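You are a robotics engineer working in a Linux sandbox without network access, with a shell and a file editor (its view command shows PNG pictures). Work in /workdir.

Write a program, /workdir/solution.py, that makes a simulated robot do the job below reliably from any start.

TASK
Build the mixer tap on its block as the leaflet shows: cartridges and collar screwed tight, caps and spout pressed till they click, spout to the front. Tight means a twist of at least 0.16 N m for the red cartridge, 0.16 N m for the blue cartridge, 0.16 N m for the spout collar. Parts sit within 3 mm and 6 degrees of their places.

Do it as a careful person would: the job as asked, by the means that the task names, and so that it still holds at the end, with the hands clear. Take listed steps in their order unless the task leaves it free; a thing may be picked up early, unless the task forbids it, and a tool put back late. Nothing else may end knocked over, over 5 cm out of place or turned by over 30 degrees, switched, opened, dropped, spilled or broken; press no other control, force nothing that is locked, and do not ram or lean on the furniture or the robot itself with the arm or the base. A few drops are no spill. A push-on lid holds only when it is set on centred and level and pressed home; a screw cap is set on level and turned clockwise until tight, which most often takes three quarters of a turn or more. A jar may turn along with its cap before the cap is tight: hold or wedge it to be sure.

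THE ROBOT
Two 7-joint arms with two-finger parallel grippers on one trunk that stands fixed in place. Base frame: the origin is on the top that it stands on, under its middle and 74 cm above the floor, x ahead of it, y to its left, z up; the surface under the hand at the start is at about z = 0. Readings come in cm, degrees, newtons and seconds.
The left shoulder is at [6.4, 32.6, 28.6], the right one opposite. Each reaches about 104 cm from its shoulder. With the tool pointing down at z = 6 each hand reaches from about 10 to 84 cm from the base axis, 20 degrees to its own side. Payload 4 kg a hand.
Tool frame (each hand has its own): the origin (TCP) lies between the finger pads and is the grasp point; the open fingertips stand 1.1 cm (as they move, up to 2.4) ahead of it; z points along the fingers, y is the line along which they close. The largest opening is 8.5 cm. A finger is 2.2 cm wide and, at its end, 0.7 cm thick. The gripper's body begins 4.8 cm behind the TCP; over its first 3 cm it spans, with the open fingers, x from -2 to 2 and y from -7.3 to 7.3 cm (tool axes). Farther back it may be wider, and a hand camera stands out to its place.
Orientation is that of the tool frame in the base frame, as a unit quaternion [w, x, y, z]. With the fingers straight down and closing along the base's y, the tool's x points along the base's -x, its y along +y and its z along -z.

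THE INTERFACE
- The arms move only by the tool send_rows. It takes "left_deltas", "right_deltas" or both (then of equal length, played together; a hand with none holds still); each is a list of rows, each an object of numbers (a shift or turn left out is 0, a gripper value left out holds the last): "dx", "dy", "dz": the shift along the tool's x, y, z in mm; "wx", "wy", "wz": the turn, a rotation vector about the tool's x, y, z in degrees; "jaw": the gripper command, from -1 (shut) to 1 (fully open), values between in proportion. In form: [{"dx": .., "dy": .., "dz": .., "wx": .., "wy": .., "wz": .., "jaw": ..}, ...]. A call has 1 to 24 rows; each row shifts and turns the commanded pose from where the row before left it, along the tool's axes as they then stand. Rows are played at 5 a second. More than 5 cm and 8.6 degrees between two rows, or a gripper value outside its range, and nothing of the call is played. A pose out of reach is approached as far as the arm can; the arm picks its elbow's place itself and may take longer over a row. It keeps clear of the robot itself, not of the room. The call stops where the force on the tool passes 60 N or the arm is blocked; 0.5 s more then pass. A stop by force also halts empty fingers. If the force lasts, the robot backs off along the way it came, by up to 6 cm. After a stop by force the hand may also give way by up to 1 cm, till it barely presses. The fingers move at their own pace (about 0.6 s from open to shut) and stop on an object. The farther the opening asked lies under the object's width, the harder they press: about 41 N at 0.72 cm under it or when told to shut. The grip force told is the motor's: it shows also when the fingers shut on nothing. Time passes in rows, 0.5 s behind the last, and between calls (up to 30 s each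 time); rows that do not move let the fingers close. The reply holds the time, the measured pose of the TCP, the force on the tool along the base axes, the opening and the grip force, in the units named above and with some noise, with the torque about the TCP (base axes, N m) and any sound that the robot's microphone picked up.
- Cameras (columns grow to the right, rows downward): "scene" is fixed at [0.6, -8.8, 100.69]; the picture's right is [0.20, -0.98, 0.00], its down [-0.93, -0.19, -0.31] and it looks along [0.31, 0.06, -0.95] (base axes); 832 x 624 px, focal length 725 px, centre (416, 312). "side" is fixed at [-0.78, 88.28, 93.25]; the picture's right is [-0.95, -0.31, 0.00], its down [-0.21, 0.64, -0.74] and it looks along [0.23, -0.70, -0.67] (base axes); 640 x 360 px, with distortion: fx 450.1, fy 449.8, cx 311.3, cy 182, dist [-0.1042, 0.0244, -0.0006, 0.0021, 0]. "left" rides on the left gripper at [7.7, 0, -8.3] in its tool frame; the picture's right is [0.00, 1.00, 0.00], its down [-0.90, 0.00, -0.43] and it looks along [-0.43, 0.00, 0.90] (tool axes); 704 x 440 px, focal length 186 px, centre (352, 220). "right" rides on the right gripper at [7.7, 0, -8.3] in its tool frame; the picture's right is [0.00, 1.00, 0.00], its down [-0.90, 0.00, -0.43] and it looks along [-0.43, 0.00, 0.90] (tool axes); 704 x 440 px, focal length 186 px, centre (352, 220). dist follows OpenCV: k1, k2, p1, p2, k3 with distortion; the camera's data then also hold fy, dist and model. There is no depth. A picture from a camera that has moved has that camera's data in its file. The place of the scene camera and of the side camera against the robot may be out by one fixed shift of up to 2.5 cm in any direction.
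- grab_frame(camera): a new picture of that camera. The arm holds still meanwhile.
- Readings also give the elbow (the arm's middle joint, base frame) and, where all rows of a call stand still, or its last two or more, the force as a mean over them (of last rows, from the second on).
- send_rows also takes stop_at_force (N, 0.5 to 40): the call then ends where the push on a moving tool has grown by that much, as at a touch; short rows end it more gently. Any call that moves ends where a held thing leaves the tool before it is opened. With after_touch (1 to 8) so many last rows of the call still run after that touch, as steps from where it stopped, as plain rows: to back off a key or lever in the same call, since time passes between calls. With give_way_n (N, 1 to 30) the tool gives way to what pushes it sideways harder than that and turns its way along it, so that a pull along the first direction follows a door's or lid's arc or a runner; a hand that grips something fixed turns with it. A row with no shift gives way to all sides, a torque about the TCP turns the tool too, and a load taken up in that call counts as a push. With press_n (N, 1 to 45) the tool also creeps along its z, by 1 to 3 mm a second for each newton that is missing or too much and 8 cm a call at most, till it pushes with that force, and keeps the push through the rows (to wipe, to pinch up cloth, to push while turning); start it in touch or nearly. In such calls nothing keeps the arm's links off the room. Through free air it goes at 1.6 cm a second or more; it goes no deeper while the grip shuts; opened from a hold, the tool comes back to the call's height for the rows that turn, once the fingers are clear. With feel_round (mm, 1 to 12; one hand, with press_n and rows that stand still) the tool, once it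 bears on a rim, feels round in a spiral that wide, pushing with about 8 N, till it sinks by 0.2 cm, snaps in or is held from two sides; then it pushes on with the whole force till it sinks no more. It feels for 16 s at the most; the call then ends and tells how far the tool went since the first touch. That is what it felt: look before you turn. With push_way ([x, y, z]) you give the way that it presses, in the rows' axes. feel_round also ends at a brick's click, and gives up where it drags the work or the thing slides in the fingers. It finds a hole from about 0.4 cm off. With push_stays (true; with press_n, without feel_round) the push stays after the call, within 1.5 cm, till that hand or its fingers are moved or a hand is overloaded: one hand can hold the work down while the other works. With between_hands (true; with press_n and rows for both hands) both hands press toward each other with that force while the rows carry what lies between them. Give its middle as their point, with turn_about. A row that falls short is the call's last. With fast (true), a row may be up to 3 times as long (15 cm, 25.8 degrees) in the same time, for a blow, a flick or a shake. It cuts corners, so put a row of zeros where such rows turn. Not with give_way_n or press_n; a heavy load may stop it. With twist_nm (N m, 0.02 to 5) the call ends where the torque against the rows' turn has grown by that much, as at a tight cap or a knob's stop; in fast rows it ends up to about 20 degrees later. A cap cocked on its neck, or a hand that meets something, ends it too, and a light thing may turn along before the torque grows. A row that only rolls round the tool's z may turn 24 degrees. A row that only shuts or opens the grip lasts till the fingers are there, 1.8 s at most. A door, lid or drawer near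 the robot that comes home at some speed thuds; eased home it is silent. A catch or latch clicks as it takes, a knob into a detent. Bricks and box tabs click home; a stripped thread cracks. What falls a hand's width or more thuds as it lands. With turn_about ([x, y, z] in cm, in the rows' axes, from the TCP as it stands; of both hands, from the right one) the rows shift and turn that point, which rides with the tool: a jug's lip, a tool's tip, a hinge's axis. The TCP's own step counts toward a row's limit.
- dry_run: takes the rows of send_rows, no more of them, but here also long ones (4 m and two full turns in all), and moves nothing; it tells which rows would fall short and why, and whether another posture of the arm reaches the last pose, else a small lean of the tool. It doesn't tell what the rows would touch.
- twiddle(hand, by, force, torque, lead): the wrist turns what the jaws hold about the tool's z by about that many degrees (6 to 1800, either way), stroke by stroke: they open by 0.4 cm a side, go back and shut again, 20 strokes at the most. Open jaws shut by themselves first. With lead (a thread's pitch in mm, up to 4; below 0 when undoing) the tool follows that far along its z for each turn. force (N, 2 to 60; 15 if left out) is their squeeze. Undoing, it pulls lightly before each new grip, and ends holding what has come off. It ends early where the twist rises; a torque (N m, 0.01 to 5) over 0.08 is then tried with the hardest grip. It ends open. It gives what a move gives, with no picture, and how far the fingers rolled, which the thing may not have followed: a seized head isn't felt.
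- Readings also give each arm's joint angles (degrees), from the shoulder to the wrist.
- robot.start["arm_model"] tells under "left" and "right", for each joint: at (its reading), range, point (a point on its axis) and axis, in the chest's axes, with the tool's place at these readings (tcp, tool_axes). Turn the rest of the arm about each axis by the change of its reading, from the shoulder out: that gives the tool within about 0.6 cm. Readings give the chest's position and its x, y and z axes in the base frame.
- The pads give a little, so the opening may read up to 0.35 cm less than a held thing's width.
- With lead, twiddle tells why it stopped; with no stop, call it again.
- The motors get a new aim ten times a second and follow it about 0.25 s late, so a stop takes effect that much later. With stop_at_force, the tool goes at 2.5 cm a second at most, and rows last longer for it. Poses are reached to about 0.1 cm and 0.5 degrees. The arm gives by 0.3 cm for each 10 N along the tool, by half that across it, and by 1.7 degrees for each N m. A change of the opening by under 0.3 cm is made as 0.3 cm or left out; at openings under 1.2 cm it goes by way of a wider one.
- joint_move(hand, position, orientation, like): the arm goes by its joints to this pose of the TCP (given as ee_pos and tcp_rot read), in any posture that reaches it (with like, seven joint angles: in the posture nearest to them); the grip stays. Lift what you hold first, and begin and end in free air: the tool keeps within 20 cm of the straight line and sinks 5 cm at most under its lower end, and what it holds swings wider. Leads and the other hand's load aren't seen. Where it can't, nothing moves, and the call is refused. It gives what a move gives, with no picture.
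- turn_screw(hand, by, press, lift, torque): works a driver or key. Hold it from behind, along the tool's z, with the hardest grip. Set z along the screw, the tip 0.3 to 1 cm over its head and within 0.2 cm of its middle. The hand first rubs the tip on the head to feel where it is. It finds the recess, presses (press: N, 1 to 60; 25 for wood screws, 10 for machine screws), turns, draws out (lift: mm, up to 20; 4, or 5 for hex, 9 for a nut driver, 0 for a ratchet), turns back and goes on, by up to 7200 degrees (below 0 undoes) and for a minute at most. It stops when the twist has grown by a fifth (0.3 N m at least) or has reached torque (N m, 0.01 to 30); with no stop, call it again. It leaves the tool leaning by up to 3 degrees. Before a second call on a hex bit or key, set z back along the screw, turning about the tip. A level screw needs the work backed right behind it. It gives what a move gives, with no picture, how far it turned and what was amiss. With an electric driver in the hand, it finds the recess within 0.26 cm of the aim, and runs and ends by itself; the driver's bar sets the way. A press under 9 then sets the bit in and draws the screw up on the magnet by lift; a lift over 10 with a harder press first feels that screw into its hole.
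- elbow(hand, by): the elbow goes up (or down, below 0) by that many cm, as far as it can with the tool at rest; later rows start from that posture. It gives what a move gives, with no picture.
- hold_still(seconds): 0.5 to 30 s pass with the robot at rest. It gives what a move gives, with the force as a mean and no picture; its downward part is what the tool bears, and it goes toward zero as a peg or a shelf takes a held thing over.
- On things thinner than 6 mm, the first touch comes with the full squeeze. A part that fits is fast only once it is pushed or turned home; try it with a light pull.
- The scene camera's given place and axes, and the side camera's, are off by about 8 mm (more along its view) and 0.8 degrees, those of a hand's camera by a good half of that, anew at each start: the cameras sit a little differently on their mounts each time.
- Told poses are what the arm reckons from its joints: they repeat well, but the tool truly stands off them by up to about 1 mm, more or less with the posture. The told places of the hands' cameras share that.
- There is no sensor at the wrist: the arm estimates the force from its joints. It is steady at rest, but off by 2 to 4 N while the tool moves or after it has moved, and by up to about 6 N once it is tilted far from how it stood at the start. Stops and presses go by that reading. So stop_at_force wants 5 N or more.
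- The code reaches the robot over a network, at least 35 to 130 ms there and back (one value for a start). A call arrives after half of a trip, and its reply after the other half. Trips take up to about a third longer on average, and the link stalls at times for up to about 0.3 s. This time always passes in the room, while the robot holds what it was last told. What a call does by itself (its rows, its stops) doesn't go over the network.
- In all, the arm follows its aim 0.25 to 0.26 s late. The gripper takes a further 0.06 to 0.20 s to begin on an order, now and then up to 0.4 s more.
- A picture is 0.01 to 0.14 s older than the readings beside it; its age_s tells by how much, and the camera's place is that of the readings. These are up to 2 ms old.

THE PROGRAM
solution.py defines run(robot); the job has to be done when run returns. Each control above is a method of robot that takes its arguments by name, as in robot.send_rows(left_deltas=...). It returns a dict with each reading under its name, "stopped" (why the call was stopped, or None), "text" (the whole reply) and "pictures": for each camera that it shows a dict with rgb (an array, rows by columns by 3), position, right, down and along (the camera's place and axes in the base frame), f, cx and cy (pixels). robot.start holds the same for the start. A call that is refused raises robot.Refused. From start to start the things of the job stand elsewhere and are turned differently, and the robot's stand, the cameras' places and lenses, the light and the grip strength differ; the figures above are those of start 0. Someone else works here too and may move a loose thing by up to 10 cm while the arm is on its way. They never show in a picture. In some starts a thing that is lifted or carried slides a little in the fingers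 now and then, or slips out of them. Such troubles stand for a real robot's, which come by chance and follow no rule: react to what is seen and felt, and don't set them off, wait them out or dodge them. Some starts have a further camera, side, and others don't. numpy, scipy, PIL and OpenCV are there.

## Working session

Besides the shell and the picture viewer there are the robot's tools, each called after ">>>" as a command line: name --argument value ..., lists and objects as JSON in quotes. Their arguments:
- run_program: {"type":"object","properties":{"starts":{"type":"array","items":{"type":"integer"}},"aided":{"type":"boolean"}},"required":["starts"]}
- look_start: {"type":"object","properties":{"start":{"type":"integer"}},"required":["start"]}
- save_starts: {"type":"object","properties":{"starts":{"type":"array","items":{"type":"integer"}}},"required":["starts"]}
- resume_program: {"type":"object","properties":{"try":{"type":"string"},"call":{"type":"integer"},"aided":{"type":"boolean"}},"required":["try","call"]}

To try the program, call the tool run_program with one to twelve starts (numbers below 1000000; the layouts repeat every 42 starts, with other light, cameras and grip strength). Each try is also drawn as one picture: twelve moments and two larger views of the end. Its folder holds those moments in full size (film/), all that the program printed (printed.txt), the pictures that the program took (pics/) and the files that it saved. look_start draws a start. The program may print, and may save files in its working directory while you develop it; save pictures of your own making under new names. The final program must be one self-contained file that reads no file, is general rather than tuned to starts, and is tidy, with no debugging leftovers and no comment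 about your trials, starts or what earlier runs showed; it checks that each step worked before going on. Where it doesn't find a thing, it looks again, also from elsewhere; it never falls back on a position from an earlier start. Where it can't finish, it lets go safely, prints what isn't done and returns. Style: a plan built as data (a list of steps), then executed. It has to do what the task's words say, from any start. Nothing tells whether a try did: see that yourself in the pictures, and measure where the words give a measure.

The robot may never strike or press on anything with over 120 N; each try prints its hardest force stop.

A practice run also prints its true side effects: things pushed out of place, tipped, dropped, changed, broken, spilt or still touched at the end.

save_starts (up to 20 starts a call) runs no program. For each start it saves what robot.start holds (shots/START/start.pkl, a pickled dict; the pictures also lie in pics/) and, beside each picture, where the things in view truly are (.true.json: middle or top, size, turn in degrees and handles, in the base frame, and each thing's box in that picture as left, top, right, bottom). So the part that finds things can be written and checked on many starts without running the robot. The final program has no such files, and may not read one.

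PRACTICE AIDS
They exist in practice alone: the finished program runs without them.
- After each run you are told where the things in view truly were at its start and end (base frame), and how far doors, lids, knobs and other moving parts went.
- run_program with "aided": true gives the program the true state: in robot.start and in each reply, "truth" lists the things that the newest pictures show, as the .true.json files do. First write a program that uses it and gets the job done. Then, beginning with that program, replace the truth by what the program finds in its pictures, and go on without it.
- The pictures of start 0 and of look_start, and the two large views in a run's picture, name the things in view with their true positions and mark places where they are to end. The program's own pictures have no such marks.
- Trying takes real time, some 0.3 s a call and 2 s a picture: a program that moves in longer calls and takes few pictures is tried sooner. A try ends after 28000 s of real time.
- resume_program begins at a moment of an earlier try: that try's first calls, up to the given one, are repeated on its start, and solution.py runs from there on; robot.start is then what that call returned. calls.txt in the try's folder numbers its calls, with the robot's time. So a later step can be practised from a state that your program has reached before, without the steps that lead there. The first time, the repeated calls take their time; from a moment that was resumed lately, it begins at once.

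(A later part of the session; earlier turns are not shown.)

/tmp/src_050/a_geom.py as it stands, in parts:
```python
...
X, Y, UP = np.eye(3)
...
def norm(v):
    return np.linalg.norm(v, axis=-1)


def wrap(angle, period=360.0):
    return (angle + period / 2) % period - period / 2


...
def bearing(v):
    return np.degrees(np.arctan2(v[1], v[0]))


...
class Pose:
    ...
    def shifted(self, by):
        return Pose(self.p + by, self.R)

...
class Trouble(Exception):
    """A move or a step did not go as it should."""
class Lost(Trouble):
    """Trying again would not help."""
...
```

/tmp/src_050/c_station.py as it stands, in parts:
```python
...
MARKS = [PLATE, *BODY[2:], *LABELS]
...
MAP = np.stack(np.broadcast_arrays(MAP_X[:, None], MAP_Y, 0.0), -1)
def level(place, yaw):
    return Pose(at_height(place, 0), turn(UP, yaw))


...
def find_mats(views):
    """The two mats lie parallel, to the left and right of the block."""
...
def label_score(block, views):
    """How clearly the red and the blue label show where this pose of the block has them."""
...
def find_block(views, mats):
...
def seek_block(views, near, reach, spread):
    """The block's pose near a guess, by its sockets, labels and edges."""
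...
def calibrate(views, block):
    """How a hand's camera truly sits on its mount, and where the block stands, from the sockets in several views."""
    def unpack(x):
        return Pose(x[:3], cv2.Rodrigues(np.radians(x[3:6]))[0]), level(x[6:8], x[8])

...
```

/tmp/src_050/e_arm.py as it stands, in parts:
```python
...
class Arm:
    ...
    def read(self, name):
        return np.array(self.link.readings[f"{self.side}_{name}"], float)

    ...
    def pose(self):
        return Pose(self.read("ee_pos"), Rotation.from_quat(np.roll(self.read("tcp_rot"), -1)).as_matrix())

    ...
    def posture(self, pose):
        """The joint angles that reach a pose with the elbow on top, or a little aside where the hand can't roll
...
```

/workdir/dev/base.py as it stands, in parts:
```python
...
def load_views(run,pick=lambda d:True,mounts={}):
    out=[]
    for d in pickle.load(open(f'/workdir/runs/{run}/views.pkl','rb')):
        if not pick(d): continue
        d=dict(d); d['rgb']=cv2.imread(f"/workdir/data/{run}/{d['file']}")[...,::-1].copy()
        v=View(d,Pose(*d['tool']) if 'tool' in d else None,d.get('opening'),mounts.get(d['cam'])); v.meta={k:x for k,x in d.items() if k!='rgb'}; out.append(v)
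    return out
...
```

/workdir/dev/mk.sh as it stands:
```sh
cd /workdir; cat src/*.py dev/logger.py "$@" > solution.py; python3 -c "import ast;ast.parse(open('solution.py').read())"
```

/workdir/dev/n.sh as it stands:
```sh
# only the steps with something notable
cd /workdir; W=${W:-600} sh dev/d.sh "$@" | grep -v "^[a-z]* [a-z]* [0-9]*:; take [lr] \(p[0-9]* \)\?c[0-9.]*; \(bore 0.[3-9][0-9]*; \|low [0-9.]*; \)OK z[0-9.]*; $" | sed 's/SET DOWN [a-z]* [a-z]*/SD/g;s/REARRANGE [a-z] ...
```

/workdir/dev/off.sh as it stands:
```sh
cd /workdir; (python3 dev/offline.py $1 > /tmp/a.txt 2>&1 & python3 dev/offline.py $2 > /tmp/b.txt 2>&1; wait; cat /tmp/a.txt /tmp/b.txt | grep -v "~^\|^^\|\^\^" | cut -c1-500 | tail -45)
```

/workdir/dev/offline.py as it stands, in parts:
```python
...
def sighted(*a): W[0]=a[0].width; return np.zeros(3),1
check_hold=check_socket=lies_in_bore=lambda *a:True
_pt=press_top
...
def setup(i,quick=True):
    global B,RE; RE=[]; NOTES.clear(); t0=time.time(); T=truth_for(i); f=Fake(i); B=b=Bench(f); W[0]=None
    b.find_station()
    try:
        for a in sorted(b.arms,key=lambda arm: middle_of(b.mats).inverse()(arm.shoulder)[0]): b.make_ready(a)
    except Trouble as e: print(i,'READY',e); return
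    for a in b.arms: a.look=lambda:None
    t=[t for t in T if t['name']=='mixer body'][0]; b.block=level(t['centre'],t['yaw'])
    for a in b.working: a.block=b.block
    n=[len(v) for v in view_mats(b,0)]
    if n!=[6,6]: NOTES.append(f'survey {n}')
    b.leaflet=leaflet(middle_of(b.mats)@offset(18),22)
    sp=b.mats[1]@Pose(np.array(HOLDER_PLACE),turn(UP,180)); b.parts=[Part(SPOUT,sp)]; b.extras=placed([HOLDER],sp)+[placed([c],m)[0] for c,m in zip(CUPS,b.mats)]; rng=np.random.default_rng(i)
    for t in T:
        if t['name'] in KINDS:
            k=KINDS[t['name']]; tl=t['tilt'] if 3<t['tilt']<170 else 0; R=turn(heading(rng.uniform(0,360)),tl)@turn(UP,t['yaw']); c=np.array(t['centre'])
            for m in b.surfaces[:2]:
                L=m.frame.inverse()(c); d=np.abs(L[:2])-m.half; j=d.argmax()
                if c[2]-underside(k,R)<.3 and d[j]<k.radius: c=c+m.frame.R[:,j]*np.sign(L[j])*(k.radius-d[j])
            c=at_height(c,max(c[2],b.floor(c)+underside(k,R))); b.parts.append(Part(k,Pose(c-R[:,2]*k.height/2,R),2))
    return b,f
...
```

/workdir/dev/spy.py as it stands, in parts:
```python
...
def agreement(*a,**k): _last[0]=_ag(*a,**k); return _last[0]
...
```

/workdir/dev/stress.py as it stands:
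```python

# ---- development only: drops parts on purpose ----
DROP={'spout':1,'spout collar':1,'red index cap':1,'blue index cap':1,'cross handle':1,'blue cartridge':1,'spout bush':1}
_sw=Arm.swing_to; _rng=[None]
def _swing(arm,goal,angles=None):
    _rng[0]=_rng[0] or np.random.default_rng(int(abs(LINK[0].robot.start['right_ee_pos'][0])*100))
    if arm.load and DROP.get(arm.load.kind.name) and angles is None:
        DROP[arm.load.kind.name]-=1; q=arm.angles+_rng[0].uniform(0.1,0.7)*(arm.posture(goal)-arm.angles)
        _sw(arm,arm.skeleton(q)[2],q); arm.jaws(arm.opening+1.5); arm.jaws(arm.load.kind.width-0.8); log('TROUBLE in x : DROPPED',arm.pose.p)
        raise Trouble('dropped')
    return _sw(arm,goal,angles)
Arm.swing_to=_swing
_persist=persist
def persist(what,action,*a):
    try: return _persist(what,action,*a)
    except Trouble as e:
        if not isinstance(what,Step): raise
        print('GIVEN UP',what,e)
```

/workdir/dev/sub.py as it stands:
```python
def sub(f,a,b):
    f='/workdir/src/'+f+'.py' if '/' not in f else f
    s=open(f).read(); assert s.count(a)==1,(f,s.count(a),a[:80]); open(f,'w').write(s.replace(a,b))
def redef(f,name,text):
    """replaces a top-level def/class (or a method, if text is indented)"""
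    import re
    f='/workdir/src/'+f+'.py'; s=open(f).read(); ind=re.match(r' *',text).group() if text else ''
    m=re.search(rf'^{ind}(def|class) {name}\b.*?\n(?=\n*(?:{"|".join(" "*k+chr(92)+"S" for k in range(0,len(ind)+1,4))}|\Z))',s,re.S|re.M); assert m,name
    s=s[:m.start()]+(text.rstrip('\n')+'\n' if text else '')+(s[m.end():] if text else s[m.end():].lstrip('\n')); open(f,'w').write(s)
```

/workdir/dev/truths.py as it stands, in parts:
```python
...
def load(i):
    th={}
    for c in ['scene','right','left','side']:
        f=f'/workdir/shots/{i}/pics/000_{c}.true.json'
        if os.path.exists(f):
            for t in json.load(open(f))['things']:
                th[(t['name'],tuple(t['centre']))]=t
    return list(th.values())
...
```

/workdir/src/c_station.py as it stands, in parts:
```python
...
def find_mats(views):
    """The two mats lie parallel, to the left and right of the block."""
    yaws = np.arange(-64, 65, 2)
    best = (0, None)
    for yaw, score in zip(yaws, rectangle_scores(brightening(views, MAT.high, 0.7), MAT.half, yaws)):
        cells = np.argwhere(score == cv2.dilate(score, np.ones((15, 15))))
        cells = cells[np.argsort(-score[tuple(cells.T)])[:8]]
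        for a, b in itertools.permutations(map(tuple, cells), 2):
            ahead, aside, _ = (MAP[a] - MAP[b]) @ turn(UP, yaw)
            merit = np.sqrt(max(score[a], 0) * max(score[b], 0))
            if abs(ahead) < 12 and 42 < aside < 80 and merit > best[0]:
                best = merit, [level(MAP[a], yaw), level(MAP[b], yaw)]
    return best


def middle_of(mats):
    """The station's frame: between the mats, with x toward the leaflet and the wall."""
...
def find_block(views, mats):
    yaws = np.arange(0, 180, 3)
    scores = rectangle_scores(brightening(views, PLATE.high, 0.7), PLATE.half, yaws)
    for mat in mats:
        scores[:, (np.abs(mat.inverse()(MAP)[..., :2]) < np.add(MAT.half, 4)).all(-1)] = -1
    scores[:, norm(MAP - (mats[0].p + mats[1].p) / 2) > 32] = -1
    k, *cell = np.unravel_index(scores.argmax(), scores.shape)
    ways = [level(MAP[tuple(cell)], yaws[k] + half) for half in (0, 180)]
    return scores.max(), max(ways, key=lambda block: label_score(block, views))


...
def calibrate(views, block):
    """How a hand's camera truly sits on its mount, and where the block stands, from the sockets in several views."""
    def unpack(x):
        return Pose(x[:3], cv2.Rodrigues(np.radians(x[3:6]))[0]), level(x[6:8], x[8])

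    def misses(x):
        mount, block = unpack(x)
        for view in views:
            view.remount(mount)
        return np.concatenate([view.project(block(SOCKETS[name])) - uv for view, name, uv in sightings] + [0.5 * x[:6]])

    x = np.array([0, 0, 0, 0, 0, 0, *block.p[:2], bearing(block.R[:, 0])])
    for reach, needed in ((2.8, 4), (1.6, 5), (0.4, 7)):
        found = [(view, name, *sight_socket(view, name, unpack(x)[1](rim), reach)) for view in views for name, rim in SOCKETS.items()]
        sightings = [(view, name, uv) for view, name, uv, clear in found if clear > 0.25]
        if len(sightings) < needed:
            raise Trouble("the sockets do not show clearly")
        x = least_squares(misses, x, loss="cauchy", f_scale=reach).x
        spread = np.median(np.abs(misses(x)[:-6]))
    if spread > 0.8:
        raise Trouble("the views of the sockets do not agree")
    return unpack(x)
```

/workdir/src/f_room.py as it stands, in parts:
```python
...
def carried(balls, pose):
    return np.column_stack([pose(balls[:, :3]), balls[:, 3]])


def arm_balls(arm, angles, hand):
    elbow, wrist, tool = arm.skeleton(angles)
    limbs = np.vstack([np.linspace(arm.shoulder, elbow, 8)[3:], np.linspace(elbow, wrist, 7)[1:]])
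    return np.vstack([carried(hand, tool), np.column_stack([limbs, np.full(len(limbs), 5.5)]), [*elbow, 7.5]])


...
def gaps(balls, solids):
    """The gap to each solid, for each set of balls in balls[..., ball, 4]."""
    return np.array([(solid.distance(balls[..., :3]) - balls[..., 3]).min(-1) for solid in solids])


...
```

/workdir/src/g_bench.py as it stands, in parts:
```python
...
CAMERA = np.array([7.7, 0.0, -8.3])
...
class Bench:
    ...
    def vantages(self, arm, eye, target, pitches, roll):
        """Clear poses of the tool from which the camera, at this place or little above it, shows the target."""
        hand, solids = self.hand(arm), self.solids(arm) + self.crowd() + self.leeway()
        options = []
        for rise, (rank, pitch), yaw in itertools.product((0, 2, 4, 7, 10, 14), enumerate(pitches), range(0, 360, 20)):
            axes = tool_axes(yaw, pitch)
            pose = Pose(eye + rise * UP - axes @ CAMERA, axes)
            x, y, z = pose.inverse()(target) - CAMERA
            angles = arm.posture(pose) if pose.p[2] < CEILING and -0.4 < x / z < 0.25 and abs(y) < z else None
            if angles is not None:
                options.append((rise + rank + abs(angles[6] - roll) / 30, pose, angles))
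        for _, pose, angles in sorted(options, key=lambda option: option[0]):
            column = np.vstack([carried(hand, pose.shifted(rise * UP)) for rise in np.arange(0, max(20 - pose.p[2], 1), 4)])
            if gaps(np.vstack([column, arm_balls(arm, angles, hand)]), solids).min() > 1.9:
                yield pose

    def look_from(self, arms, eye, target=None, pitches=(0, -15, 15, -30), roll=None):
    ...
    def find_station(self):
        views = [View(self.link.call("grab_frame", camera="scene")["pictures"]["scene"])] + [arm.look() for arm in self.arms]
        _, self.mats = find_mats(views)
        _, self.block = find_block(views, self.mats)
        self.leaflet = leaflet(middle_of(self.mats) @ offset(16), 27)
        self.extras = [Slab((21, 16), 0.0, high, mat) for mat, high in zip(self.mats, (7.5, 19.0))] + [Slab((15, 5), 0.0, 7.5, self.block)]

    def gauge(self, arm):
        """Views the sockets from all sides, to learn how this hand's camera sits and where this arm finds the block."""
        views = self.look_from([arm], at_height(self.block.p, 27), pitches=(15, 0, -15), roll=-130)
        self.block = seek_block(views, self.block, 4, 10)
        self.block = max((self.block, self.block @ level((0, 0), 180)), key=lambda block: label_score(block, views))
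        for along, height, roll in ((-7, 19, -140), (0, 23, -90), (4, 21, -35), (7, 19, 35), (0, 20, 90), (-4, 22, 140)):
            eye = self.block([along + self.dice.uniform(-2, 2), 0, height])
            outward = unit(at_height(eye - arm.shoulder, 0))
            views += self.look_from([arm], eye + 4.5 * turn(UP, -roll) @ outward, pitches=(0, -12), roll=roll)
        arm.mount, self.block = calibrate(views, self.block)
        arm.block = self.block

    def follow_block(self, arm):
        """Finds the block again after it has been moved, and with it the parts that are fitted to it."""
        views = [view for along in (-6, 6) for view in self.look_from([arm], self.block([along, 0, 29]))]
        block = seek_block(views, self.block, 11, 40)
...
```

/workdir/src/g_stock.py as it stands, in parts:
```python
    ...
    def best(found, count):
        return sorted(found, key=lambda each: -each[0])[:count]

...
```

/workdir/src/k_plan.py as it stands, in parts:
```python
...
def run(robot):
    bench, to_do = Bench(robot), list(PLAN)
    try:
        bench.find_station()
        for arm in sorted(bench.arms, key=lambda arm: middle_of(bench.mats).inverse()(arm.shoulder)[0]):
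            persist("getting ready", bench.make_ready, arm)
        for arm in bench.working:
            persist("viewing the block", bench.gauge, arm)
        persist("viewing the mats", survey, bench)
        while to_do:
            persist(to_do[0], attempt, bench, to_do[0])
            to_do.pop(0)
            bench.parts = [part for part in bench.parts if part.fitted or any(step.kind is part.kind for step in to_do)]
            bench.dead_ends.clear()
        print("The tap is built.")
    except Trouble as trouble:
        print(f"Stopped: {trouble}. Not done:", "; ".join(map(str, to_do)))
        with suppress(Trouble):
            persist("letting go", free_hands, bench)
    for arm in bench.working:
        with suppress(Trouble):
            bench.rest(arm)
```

View /tmp/v.png

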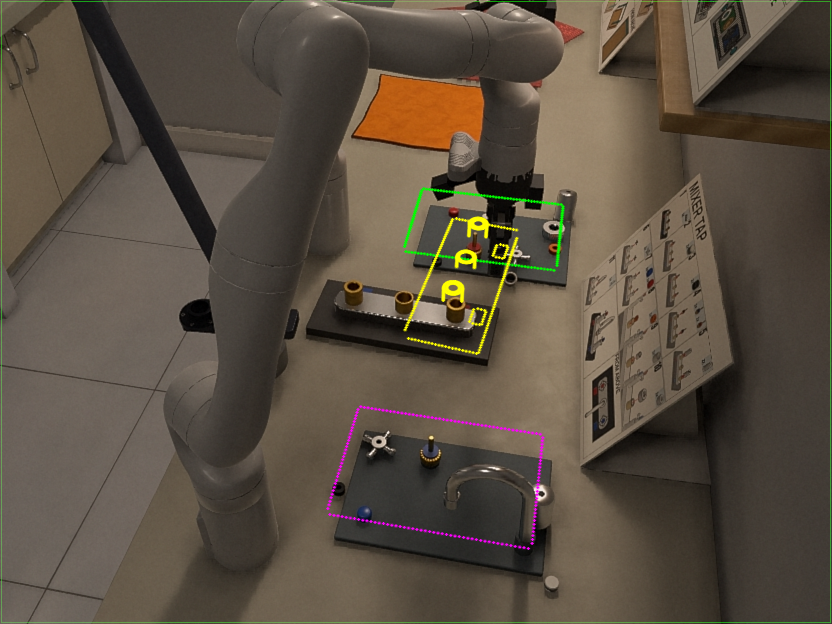

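```bash
cd /workdir; python3 - <<'EOF'
exec(open('dev/sub.py').read())
sub('c_station','''                best = merit, [level(MAP[a], yaw), level(MAP[b], yaw)]
    return best
''','''                best = merit, [level(MAP[a], yaw), level(MAP[b], yaw)]
    if not best[1]:
        raise Trouble("the mats are not to be seen")
    return best[1]
''')
sub('c_station','return scores.max(), max(ways,','return max(ways,')
sub('c_station','''    if spread > 0.8:
''','''    if spread > 0.8 or agreement(MARKS, unpack(x)[1], views) < 0.36:
''')
sub('g_bench','''        _, self.mats = find_mats(views)
        _, self.block =''','''        self.mats = find_mats(views)
        self.block =''')
sub('g_bench','''        self.block = seek_block(views, self.block, 4, 10)
        self.block = max((self.block, self.block @ level((0, 0), 180)), key=lambda block: label_score(block, views))
''','''        found = [seek_block(views, guess, 4, 10) for guess in (self.block, find_block(views, self.mats))]
        self.block = max((block @ level((0, 0), half) for block in found for half in (0, 180)),
                         key=lambda block: agreement(MARKS, block, views) + label_score(block, views))
''')
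sub('g_bench','''        arm.mount, self.block = calibrate(views, self.block)
''','''        try:
            arm.mount, self.block = calibrate(views, self.block)
        except Trouble:
            self.block = find_block(views, self.mats)
            raise
''')
sub('k_plan','''        bench.find_station()
''','''        persist("viewing the station", bench.find_station)
''')
EOF
grep -n "find_mats\|find_block" dev/spy.py dev/res.py dev/logger.py dev/stress.py | head -3
cat > dev/e44.py <<'EOF'
exec(open('/workdir/dev/base.py').read())
for run in ['050_start161','050_start166','050_start132','050_start133','050_start135','049_start33','049_start34','049_start36','049_start38','049_start39','049_start43','041_start26','041_start27','041_start30','040_start13','040_start19'][int(sys.argv[1])::2]:
    info=pickle.load(open(f'runs/{run}/info.pkl','rb')); blk=Pose(*info['block']); mats=[Pose(*m) for m in info['mats']]; out=[]
    V=load_views(run,lambda d:d['n']>3 and d['n']<70 and d['tag']!='survey' and not d['tag'].startswith(('insp','take','over')))
    err=lambda b:f"{norm(b.p-blk.p):.1f}/{wrap(bearing(b.R[:,0])-bearing(blk.R[:,0])):.0f}"
    for h in info['mounts']:
        vs=[v for v in V if v.meta['cam']==h][:7]; views=vs[:1]; o=[]; g=seek_block(views,find_block(views,mats),4,10)
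        for guess in (blk@level((1,1),3),blk@level((9,9),80)):
            found=[seek_block(views,guess,4,10),g]
            o.append(err(max((block @ level((0, 0), half) for block in found for half in (0, 180)), key=lambda block: agreement(MARKS, block, views) + label_score(block, views))))
        o.append(err(find_block(vs,mats))); m,b=calibrate(vs,blk); o.append(f'{agreement(MARKS,b,vs):.2f}')
        out.append(h[0]+' '+' '.join(o))
    print(run,*out,sep=' | ')
EOF
(python3 dev/e44.py 0 > /tmp/a.txt 2>&1 & python3 dev/e44.py 1 > /tmp/b.txt 2>&1; wait; cat /tmp/a.txt /tmp/b.txt | cut -c1-200); sh dev/off.sh "6 510" "0 1"
```

```text
050_start161 | r 0.6/-0 0.6/-0 0.4/-1 0.66
050_start132 | l 0.6/-0 0.6/-0 0.6/-1 0.59 | r 0.4/-0 0.4/-0 0.3/-1 0.55
050_start135 | l 0.5/-0 0.5/-0 0.4/1 0.64 | r 1.0/-0 1.2/-1 0.4/1 0.61
049_start34 | l 0.3/-0 0.3/-0 0.3/-2 0.58 | r 1.3/-1 1.3/-1 0.3/-2 0.53
049_start38 | l 0.3/0 0.3/0 0.1/-0 0.61 | r 0.4/-0 0.4/-0 0.1/-0 0.57
049_start43 | r 0.3/-0 0.3/-0 0.5/-1 0.60 | l 0.8/0 0.8/0 0.2/-1 0.62
041_start27 | l 0.3/-0 0.3/-0 0.3/1 0.60 | r 1.1/0 1.1/0 0.5/1 0.56
040_start13 | l 0.5/-1 0.5/-1 0.1/-2 0.59 | r 0.6/-0 0.6/-0 0.4/1 0.57
050_start166 | r 0.3/-0 0.3/-0 0.2/0 0.59 | l 0.5/-0 0.5/-0 0.2/0 0.65
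050_start133 | l 0.8/1 0.8/1 0.1/2 0.61 | r 0.5/-0 0.5/-0 0.1/-1 0.60
049_start33 | r 0.3/-0 0.2/-0 0.1/-0 0.61 | l 0.4/0 0.4/0 0.4/-0 0.57
049_start36 | r 0.4/-1 0.4/-1 0.2/1 0.59 | l 0.3/1 0.3/1 0.3/1 0.64
049_start39 | l 0.0/0 0.0/0 0.2/0 0.61 | r 0.7/-0 0.4/0 0.7/0 0.62
041_start26 | l 0.5/-0 0.5/-0 0.1/-0 0.61 | r 0.5/0 0.5/0 0.1/-0 0.59
041_start30 | r 0.4/0 0.4/0 0.3/-0 0.61 | l 0.3/1 0.3/0 0.5/-0 0.62
040_start19 | l 0.5/1 0.5/1 0.6/-0 0.60 | r 0.2/0 0.2/0 0.1/-0 0.61
Traceback (most recent call last):
  File "/workdir/dev/offline.py", line 96, in <module>
    for i in sys.argv[1:]: trial(int(i))
  File "/workdir/dev/offline.py", line 87, in trial
    try: s.fit(b,fetch(b,s),s)
  File "/workdir/src/i_handle.py", line 193, in fetch
    part = locate(bench, step.kind)
  File "/workdir/dev/offline.py", line 39, in locate
    n=len(ring_of_views(b,at_height(p.middle,2),6.5,16.5,near_sides(b,p.middle))) if kind is not SPOUT else len(ring_of_views(b,p.pose(9*UP),9,26,near_sides(b,p.pose.p)))
  File "/workdir/src/g_stock.py", line 156, in ring_of_views
    eyes = [eye for eye in eyes if not any(around(eye, 3.5)(view.eye) for view in views)]
  File "/workdir/src/g_stock.py", line 156, in <genexpr>
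    eyes = [eye for eye in eyes if not any(around(eye, 3.5)(view.eye) for view in views)]
AttributeError: 'NoneType' object has no attribute 'eye'
Traceback (most recent call last):
  File "/workdir/dev/offline.py", line 96, in <module>
    for i in sys.argv[1:]: trial(int(i))
  File "/workdir/dev/offline.py", line 87, in trial
    try: s.fit(b,fetch(b,s),s)
  File "/workdir/src/i_handle.py", line 193, in fetch
    part = locate(bench, step.kind)
  File "/workdir/dev/offline.py", line 39, in locate
    n=len(ring_of_views(b,at_height(p.middle,2),6.5,16.5,near_sides(b,p.middle))) if kind is not SPOUT else len(ring_of_views(b,p.pose(9*UP),9,26,near_sides(b,p.pose.p)))
  File "/workdir/src/g_stock.py", line 156, in ring_of_views
    eyes = [eye for eye in eyes if not any(around(eye, 3.5)(view.eye) for view in views)]
  File "/workdir/src/g_stock.py", line 156, in <genexpr>
    eyes = [eye for eye in eyes if not any(around(eye, 3.5)(view.eye) for view in views)]
AttributeError: 'NoneType' object has no attribute 'eye'
```

```bash
cd /workdir; python3 - <<'EOF'
exec(open('dev/sub.py').read())
sub('dev/offline.py',"a.look=lambda:None","a.look=lambda a=a:type('V',(),dict(eye=a.pose(CAMERA)))")
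sub('dev/offline.py',"check_hold=check_socket=","check_swing=check_hold=check_socket=")
EOF
sh dev/off.sh "6 510" "0 3"
```

```text
6 | 2 | 57s | 622 | fil* sea* car* car* shr han cap cap | FAIL spout/spout: es not find its way in [array([ 40., -34.,  10.])]
510 | 2 | 49s | 623 | fil* sea* car* car* shr han cap cap | FAIL spout/spout: es not find its way in [array([ 40., -34.,  10.])]
0 | 2 | 38s | 500 | shr cap | FAIL spout/spout: es not find its way in [array([ 42., -42.,  10.])]
3 | 1 | 34s | 419 | car* sea* | spout: 2 views | FAIL spout/spout: there is no clear way [array([ 72., -50.,  10.])] | row unreachable right [ 75. -59.  21.]
```

```bash
cd /workdir; cat dev/off2.py | cut -c1-240 | head -30; V=1 python3 dev/offline.py 3 2>&1 | tail -8 | cut -c1-330; grep -h "SURVEYED\|take spout [lr]" runs/034_start45/log.txt runs/050_start161/log.txt | cut -c1-200; tail -5 runs/034_start45/log.txt | cut -c1-200
```

```text
__name__='x'
exec(open('/workdir/dev/offline.py').read())
def check_swing(bench,arm,over):
    o=[]
    for ang in (0,-8,8):
        h=Pose(PADS,turn(Y,ang))@arm.hold.shifted(-PADS)
        o.append(''.join(str(int(arm.posture(tool) is not None and hand_gaps([tool], bench.hand(arm), bench.solids(arm))[0] > 0.3)) for tool in (over @ offset(x, y) @ h.inverse() for x, y in ((-0.3, 2.5), (-6, 0), (-1.3, -2.5))))+'s'*len(se
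    NOTES.append(f"{arm.side} {'BLIND' if arm.hold.R[0,0]>0 else ''} {round(angle_between(arm.hold.axis,-UP))} {o}")
for i in map(int,sys.argv[1:]):
    b,f=setup(i); a=b.working[0]
    b.parts=b.parts[:1]+[Part(s.kind,s.place(a,0,s.home),fitted=True) for s in PLAN[:-1]]; s=PLAN[-1]
    try: line_up(b,fetch(b,s),s)
    except Trouble as e: NOTES.append(str(e))
    n=' '.join(NOTES)
    if "0 ['111s', '111s', '111s']" not in n or 'BLIND' in n: print(i,n,flush=True)
  noway right [ 75. -59.  16.] [ 71. -35.  18.] [(1.2, 23, [72.0, -50.0, 12.0], '5/16'), [True, False], [True, False]]
  noway right [ 75. -59.  16.] [ 73. -32.  18.] [(1.6, 23, [72.0, -50.0, 12.0], '5/19'), [True, False], [True, True]]
  noway right [ 75. -59.  16.] [ 71. -37.  20.] [(0.9, 24, [72.0, -50.0, 14.0], '4/12'), [True, False], [True, False]]
  noway right [ 75. -59.  16.] [ 58. -47.  18.] [(-0.9, 27, [69.0, -52.0, 17.0], '6/11'), [True, False], [True, False]]
  noway right [ 75. -59.  16.] [ 56. -45.  18.] [(-1.1, 26, [70.0, -51.0, 16.0], '4/11'), [True, False], [True, False]]
  noway right [ 75. -59.  16.] [ 57. -48.  20.] [(-1.3, 28, [68.0, -53.0, 17.0], '5/10'), [True, False], [True, False]]
  noway right [ 75. -59.  16.] [ 72. -50.  23.] [(1.6, 26, [70.0, -51.0, 16.0], '2/4'), [True, False], [True, False]]
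3 | 1 | 33s | 419 | car* sea* | spout: 2 views | FAIL spout/spout: there is no clear way [array([ 72., -50.,  10.])] | row unreachable right [ 75. -59.  21.]
SURVEYED spout [ 73.24 -50.51   1.  ] 1.74 -179 32s
take spout right [ 73.12 -50.49   9.55] tilt 0 tool 8 hold [-1.65  0.   13.23] cost 0.7 | true None
SURVEYED spout [ 77.37 -39.01   1.  ] 1.81 -180 29s
take spout right [ 77.4  -38.99   9.55] tilt 0 tool 15 hold [-3.07  0.   12.97] cost 1.0 | true None
802 r send_  t 1513.0 [32.87, -31.86, 26.82] F [0.3, -0.3, -1.4] Tz 0.09 o 1.53 0 
803 pic after spout 859_right.png
  FITTED spout None socket [ 33.02 -32.03]
804 r joint  t 1516.7 [24.31, -59.28, 24.03] F [1.2, 1.3, 0.2] Tz 0.18 o 1.53 0 q [-52   6   3 113   0  60   1] 
END t 1516.7 cpu 134
```

```bash
cd /workdir; python3 - <<'EOF'
exec(open('dev/sub.py').read())
sub('g_bench','''            column = np.vstack([carried(hand, pose.shifted(rise * UP)) for rise in np.arange(0, max(20 - pose.p[2], 1), 4)])
            if gaps(np.vstack([column, arm_balls(arm, angles, hand)]), solids).min() > 1.9:
''','''            column = np.vstack([carried(hand, pose.shifted(rise * UP)) for rise in np.arange(0, max(20 - pose.p[2], 1), 4)])
            can_rise = arm.posture(pose.shifted(max(21 - pose.p[2], 0) * UP)) is not None
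            if can_rise and gaps(np.vstack([column, arm_balls(arm, angles, hand)]), solids).min() > 1.9:
''')
EOF
sh dev/off.sh "35 161" "3 129"
```

```text
35 | 1 | 33s | 520 | shr* shr* han* sea* bus* | FAIL spout/spout: es not find its way in [array([ 77., -39.,  10.])]
161 | 1 | 30s | 501 | shr* han* sea* bus* | FAIL spout/spout: es not find its way in [array([ 77., -39.,  10.])]
3 | 1 | 27s | 465 | car* sea* | FAIL spout/spout: es not find its way in [array([ 72., -50.,  10.])]
129 | 1 | 27s | 467 | car* sea* | row unreachable right [ 27. -39.   9.] | FAIL spout/spout: es not find its way in [array([ 73., -50.,  10.])]
```

```bash
cd /workdir; cat > dev/short.py <<'EOF'

def survey(bench):
    raise Lost("practice of the first moves only")
EOF
sh dev/mk.sh dev/spy.py dev/short.py; python3 dev/tidy.py
```

```text
undefined set()
long lines 24 165
```

>>> run_program --starts '[255,129,514]' --aided true

```text
start 255: the program ran to its end; ended at 128 s after 46 calls; force stops 0; side effects: none; picture: runs/055_start255/film.png
truly, at the start (base frame, cm): mixer body middle [33.0, -32.0, 3.6], turned -133.0 degrees; inlet filter middle [16.7, -16.5, 1.6], turned 72.0 degrees; valve seal middle [16.6, 3.2, 0.5], turned -53.0 degrees; chrome shroud middle [19.5, -6.1, 3.8], turned 126.0 degrees; cross handle middle [31.6, -4.8, 1.9], turned -51.0 degrees; inlet filter middle [62.6, -51.1, 1.6], turned 107.0 degrees; valve seal middle [64.6, -47.4, 1.5], turned 142.0 degrees; chrome shroud middle [50.0, -57.3, 3.8], turned 106.0 degrees; cross handle middle [68.9, -40.9, 1.9], turned -127.0 degrees; spout seal middle [25.4, 9.8, 1.0], turned -128.0 degrees; spout bush middle [23.0, 2.3, 1.8], turned 166.0 degrees; red cartridge middle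 [27.9, -11.1, 2.5], turned 110.0 degrees; red index cap middle [13.1, -6.6, 1.7], turned 129.0 degrees; blue cartridge middle [54.5, -48.7, 4.0], turned 122.0 degrees; blue index cap middle [53.9, -62.0, 1.7], turned 122.0 degrees; spout collar middle [30.9, 6.4, 2.0], turned 129.0 degrees
truly, at the end (base frame, cm): mixer body middle [33.0, -32.0, 3.6], turned -133.0 degrees; inlet filter middle [16.7, -16.5, 1.6], turned 72.0 degrees; valve seal middle [16.6, 3.2, 0.5], turned -53.0 degrees; chrome shroud middle [19.5, -6.1, 3.8], turned 126.0 degrees; cross handle middle [31.6, -4.8, 1.9], turned -51.0 degrees; inlet filter middle [62.6, -51.1, 1.6], turned 107.0 degrees; valve seal middle [64.6, -47.4, 1.5], turned 142.0 degrees; chrome shroud middle [50.0, -57.3, 3.8], turned 106.0 degrees; cross handle middle [68.9, -40.9, 1.9], turned -127.0 degrees; spout seal middle [25.4, 9.8, 1.0], turned -128.0 degrees; spout bush middle [23.0, 2.3, 1.8], turned 166.0 degrees; red cartridge middle [27.9, -11.1, 2.5], turned 110.0 degrees; red index cap middle [13.1, -6.6, 1.7], turned 129.0 degrees; blue cartridge middle [54.5, -48.7, 4.0], turned 122.0 degrees; blue index cap middle [53.9, -62.0, 1.7], turned 122.0 degrees; spout collar middle [30.9, 6.4, 2.0], turned 129.0 degrees
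Stopped: practice of the first moves only. Not done: inlet filter (red socket); inlet filter (blue socket); valve seal (red socket); valve seal (blue socket); red cartridge (red socket); blue cartridge (blue socket); chrome shroud (red socket); chrome shroud (blue socket); cross handle (red socket); cross handle (blue socket); red index cap (red socket); blue index cap (blue socket); spout seal (spout socket); spout bush (spout socket); spout collar (spout socket); spout (spout socket)

start 129: the program ran to its end; ended at 112 s after 44 calls; force stops 0; side effects: none; picture: runs/055_start129/film.png
truly, at the start (base frame, cm): mixer body middle [33.0, -32.0, 3.6], turned -133.0 degrees; inlet filter middle [16.7, -16.5, 1.6], turned 72.0 degrees; valve seal middle [16.6, 3.2, 0.5], turned -53.0 degrees; chrome shroud middle [19.5, -6.1, 3.8], turned 126.0 degrees; cross handle middle [31.6, -4.8, 1.9], turned -51.0 degrees; inlet filter middle [62.6, -51.1, 1.6], turned 107.0 degrees; valve seal middle [64.6, -47.4, 1.5], turned 142.0 degrees; chrome shroud middle [50.0, -57.3, 3.8], turned 106.0 degrees; cross handle middle [68.9, -40.9, 1.9], turned -127.0 degrees; spout seal middle [25.4, 9.8, 1.0], turned -128.0 degrees; spout bush middle [23.0, 2.3, 1.8], turned 166.0 degrees; red cartridge middle [27.9, -11.1, 2.5], turned 110.0 degrees; red index cap middle [13.1, -6.6, 1.7], turned 129.0 degrees; blue cartridge middle [54.5, -48.7, 4.0], turned 122.0 degrees; blue index cap middle [53.9, -62.0, 1.7], turned 122.0 degrees; spout collar middle [30.9, 6.4, 2.0], turned 129.0 degrees
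truly, at the end (base frame, cm): mixer body middle [33.0, -32.0, 3.6], turned -133.0 degrees; inlet filter middle [16.7, -16.5, 1.6], turned 72.0 degrees; valve seal middle [16.6, 3.2, 0.5], turned -53.0 degrees; chrome shroud middle [19.5, -6.1, 3.8], turned 126.0 degrees; cross handle middle [31.6, -4.8, 1.9], turned -51.0 degrees; inlet filter middle [62.6, -51.1, 1.6], turned 107.0 degrees; valve seal middle [64.6, -47.4, 1.5], turned 142.0 degrees; chrome shroud middle [50.0, -57.3, 3.8], turned 106.0 degrees; cross handle middle [68.9, -40.9, 1.9], turned -127.0 degrees; spout seal middle [25.4, 9.8, 1.0], turned -128.0 degrees; spout bush middle [23.0, 2.3, 1.8], turned 166.0 degrees; red cartridge middle [27.9, -11.1, 2.5], turned 110.0 degrees; red index cap middle [13.1, -6.6, 1.7], turned 129.0 degrees; blue cartridge middle [54.5, -48.7, 4.0], turned 122.0 degrees; blue index cap middle [53.9, -62.0, 1.7], turned 122.0 degrees; spout collar middle [30.9, 6.4, 2.0], turned 129.0 degrees
Stopped: practice of the first moves only. Not done: inlet filter (red socket); inlet filter (blue socket); valve seal (red socket); valve seal (blue socket); red cartridge (red socket); blue cartridge (blue socket); chrome shroud (red socket); chrome shroud (blue socket); cross handle (red socket); cross handle (blue socket); red index cap (red socket); blue index cap (blue socket); spout seal (spout socket); spout bush (spout socket); spout collar (spout socket); spout (spout socket)

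start 514: the program ran to its end; ended at 109 s after 50 calls; force stops 0; side effects: none; picture: runs/055_start514/film.png
truly, at the start (base frame, cm): mixer body middle [23.4, 11.6, 3.6], turned 173.0 degrees; inlet filter middle [36.9, 41.7, 1.6], turned -27.0 degrees; valve seal middle [28.0, 27.4, 1.5], turned -74.0 degrees; chrome shroud middle [52.7, 45.9, 3.2], turned -24.0 degrees; cross handle middle [42.8, 30.1, 1.9], turned -95.0 degrees; inlet filter middle [48.1, -35.5, 0.6], turned 66.0 degrees; valve seal middle [17.5, -23.7, 0.5], turned -128.0 degrees; chrome shroud middle [46.2, -25.5, 3.8], turned -155.0 degrees; cross handle middle [22.5, -16.3, 1.9], turned -117.0 degrees; spout seal middle [50.4, 33.5, 1.5], turned 5.0 degrees; spout bush middle [41.9, 24.2, 1.3], turned -135.0 degrees; red cartridge middle [34.8, 30.0, 4.0], turned 85.0 degrees; red index cap middle [30.2, 42.9, 1.7], turned 71.0 degrees; blue cartridge middle [30.4, -17.8, 4.0], turned 85.0 degrees; blue index cap middle [22.0, -28.1, 1.7], turned 85.0 degrees; spout collar middle [50.1, 38.6, 2.0], turned 85.0 degrees
truly, at the end (base frame, cm): mixer body middle [23.4, 11.6, 3.6], turned 173.0 degrees; inlet filter middle [36.9, 41.7, 1.6], turned -27.0 degrees; valve seal middle [28.0, 27.4, 1.5], turned -74.0 degrees; chrome shroud middle [52.7, 45.9, 3.2], turned -24.0 degrees; cross handle middle [42.8, 30.1, 1.9], turned -95.0 degrees; inlet filter middle [48.1, -35.5, 0.6], turned 66.0 degrees; valve seal middle [17.5, -23.7, 0.5], turned -128.0 degrees; chrome shroud middle [46.2, -25.5, 3.8], turned -155.0 degrees; cross handle middle [22.5, -16.3, 1.9], turned -117.0 degrees; spout seal middle [50.4, 33.5, 1.5], turned 5.0 degrees; spout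 bush middle [41.9, 24.2, 1.3], turned -135.0 degrees; red cartridge middle [34.8, 30.0, 4.0], turned 85.0 degrees; red index cap middle [30.2, 42.9, 1.7], turned 71.0 degrees; blue cartridge middle [30.4, -17.8, 4.0], turned 85.0 degrees; blue index cap middle [22.0, -28.1, 1.7], turned 85.0 degrees; spout collar middle [50.1, 38.6, 2.0], turned 85.0 degrees
Stopped: practice of the first moves only. Not done: inlet filter (red socket); inlet filter (blue socket); valve seal (red socket); valve seal (blue socket); red cartridge (red socket); blue cartridge (blue socket); chrome shroud (red socket); chrome shroud (blue socket); cross handle (red socket); cross handle (blue socket); red index cap (red socket); blue index cap (blue socket); spout seal (spout socket); spout bush (spout socket); spout collar (spout socket); spout (spout socket)
```

```bash
cd /workdir; grep -c "leant\|REFUSED" runs/055_*/log.txt; grep " l joint" runs/055_start255/log.txt | sed 's/.*q \[/[/' | awk '{printf "%s ", $0} NR%3==0 {print ""}'; echo; W=330 sh dev/d.sh 050_start161 050_start166 050_start133 050_start135 | sed 's/SET DOWN [a-z]* [a-z]*/SD/g;s/REARRANGE [a-z]* [a-z]*/RE/g;s/socket True/sock/g;s/HAND \[\]; //g;s/FITTED[^;]*; //g' | cut -c1-200
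```

```text
runs/055_start129/log.txt:0
runs/055_start255/log.txt:0
runs/055_start514/log.txt:0
[ 67  34  39  82 114 -37 -20]  [ 71  35  36  80  72  -2 -24]  [ 74  35  32  80  29  34 -24]  
[ 76  36  25  78 -15  70 -25]  [ 95  33  32  82 -18  70 -16]  [ 99  25  30  91 -14  68  26]  
[107  23  15  91  -6  66  46]  [ 92  29 -10  91   5  61  38]  [ 84  35 -28  90  18  59  34]  
[ 75  40 -45  90  30  63  30]  [ 66  45 -62  90  41  71  25]  [ 56  49 -80  90  48  83  21]  
[ 39  49 -96 100  49  88  -3]  [  30   49 -112  110   45   93  -24]  [  21   50 -128  120   37   95  -46]  
[  25   57 -139  129   34   99  -36]  [  45   51 -130  118   37   98  -23]  [  65   45 -120  108   38   97  -12]  
[  77   33 -122  102   28   96  -44]  [  88   22 -126   97   18   96  -76]  [ 100   12 -130   91   10   96 -110]  

== 050_start161
SURVEYED spout [ 77.37 -39.01 1. ] 1.81 -180 29s; 
filter red 108:; take r c0.1; bore 0.57; 
filter blue 182:; take r c0.6; bore 0.53; 
seal red 242:; take r c0.1; bore 0.51; 
seal blue 286:; take r c0.4; bore 0.49; 
cartridge red 343:; take r c0.1; low 6.77; 
cartridge blue 508:; take r c0.3; low 6.79; 
shroud red 681:; take r c0.1; low 4.12; 
shroud blue 737:; RE; take r t90 p30 c5.5; !! the chrome shroud is not where it was seen; 
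shroud blue 782:; LOOK AROUND [12.27 7.09 2.05]; RE; take r t90 p22 c6.4; SD; take r c0.1; low 3.98; 
handle red 962:; RE; take r t12 p12 c1.4; SD; take r c0.3; low 9.57; 
handle blue 1064:; take r c0.2; in hand agree 0.23; low 9.59; 
cap red 1108:; take r c0.4; low 11.53; 
cap blue 1144:; take r c0.1; low 11.57; 
seal spout 1184:; RE; take r t90 p30 c2.9; SD; take r c0.2; bore 0.92; 
bush spout 1291:; RE; take r t90 p40 c2.0; SD; take r c0.3; low 6.39; 
collar spout 1398:; take r c0.1; low 6.02; 
spout spout 1568:; spout [ 77.4 -38.99 1. ] 0.0 -180.5 1.29; take r p15 c1.0; swing 5.2 was 15.0 1s; ARCH; END t 1668.2 cpu 152; 
== 050_start166
SURVEYED spout [ 50.87 -45.04 1. ] 1.51 -180 26s; 
filter red 127:; take l c0.1; bore 0.54; 
filter blue 200:; take r c0.5; bore 0.42; 
seal red 261:; RE; take r t90 p30 c2.3; SD; take l c0.0; bore 0.52; 
seal blue 368:; RE; take r t85 p25 c2.3; SD; take l c0.1; !! the valve seal is not where it was seen; 
seal blue 458:; LOOK AROUND [28.73 10.93 1.03]; take l c0.0; bore 0.55; 
cartridge red 527:; take l c0.2; low 6.75; 
cartridge blue 690:; take r c0.5; low 6.76; 
shroud red 921:; RE; take r p10 c0.4; SD; take l c0.2; low 4.05; 
shroud blue 1023:; take l c0.0; low 3.98; 
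handle red 1072:; take r c0.2; low 9.57; 
handle blue 1127:; take l c0.1; low 9.55; 
cap red 1179:; take r c0.1; low 11.55; 
cap blue 1240:; take r c0.1; low 11.56; 
seal spout 1275:; take l c1.3; bore 0.92; 
bush spout 1324:; RE; take l t33 p33 c0.3; SD; take l c0.4; sock [-0.03 0.03] 0.6; low 6.4; 
collar spout 1418:; take l c0.1; low 5.87; 
spout spout 1591:; spout [ 50.81 -45.09 1. ] 0.0 -180.3 1.1; take r c0.2; swing 0.2 was 0.0 0s; END t 1668.4 cpu 129; 
== 050_start133
SURVEYED spout [ 41.41 -43.15 1. ] 1.63 180 54s; 
filter red 157:; take l c0.1; bore 0.45; 
filter blue 239:; RE; take r t15 p34 c2.3; SD; take l c0.2; bore 0.5; 
seal red 394:; take l c0.0; bore 0.48; 
seal blue 438:; RE; take r p20 c1.2; SD; take l c0.0; bore 0.48; 
cartridge red 554:; take l c0.1; sock [ 0.02 -0.04] 0.59; low 6.75; 
cartridge blue 722:; take l c0.4; low 6.76; 
shroud red 920:; RE; take l t89 p39 c2.1; SD; take l c0.2; !! the chrome shroud is not where it was seen; 
shroud red 1023:; RE; take l t90 p41 c3.1; SD; !! the chrome shroud has slipped; 
shroud red 1098:; LOOK AROUND [39.78 6.89 8.65]; take l c0.1; low 3.99; 
shroud blue 1176:; RE; take l t90 p20 c3.8; SD; take l c0.3; low 4.1; 
handle red 1297:; take l c0.2; in hand agree 0.25; low 9.6; 
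handle blue 1346:; take r c0.3; low 9.59; 
cap red 1411:; take r c0.1; low 11.59; 
cap blue 1465:; RE cap; take r p20 c1.5; SD cap; take l c0.2; low 11.57; 
seal spout 1575:; RE; take l t31 p31 c0.3; SD; take l c0.3; bore 0.92; 
bush spout 1672:; RE; take l t90 p40 c1.9; SD; 848 REFUSED joint_move was refused: it found no way there; nothing moved {'position': [28.83, 6.63, 12.58], 'like': [29.54, 49.96, 0.0, 87.5, -22.2, 88.6
collar spout 1777:; take l c0.2; low 5.88; 
spout spout 1952:; spout [ 41.42 -43.1 1. ] 0.0 179.8 1.32; take r c0.1; swing -3.6 was 0.0 0s; END t 2033.1 cpu 198; 
== 050_start135
SURVEYED spout [ 45.12 -32.9 1. ] 1.66 180 31s; 
filter red 144:; take l c0.1; bore 0.53; 
filter blue 219:; take r c0.2; bore 0.37; 
seal red 280:; take r p10 c1.9; bore 0.46; 
seal blue 334:; take l c0.0; bore 0.47; 
cartridge red 386:; take l c0.1; low 6.72; 
cartridge blue 549:; take r c0.1; low 6.82; 
shroud red 770:; RE; take l t90 p30 c4.3; SD; RE; take l t90 p20 c2.9; SD; take r c0.2; low 4.03; 
shroud blue 991:; RE; take r t90 p40 c2.0; SD; take l c0.1; low 4.01; 
handle red 1152:; take l c0.2; low 9.56; 
handle blue 1198:; take l c0.2; low 9.61; 
cap red 1263:; RE cap; take l p10 c0.5; SD cap; take r c0.1; low 11.58; 
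cap blue 1371:; take l c0.1; low 11.61; 
seal spout 1444:; take l c0.6; bore 0.92; 
bush spout 1488:; take l c0.1; low 6.36; 
collar spout 1540:; take l c0.1; low 5.87; 
spout spout 1706:; spout [ 45.05 -32.83 1. ] 0.0 180.6 1.19; take r c0.1; swing 0.2 was 0.0 0s; END t 1786.5 cpu 149; 
```

```bash
cd /workdir; sh dev/mk.sh dev/spy.py; rm -rf /tmp/src_056; cp -r src /tmp/src_056
```

```text
(no output)
```

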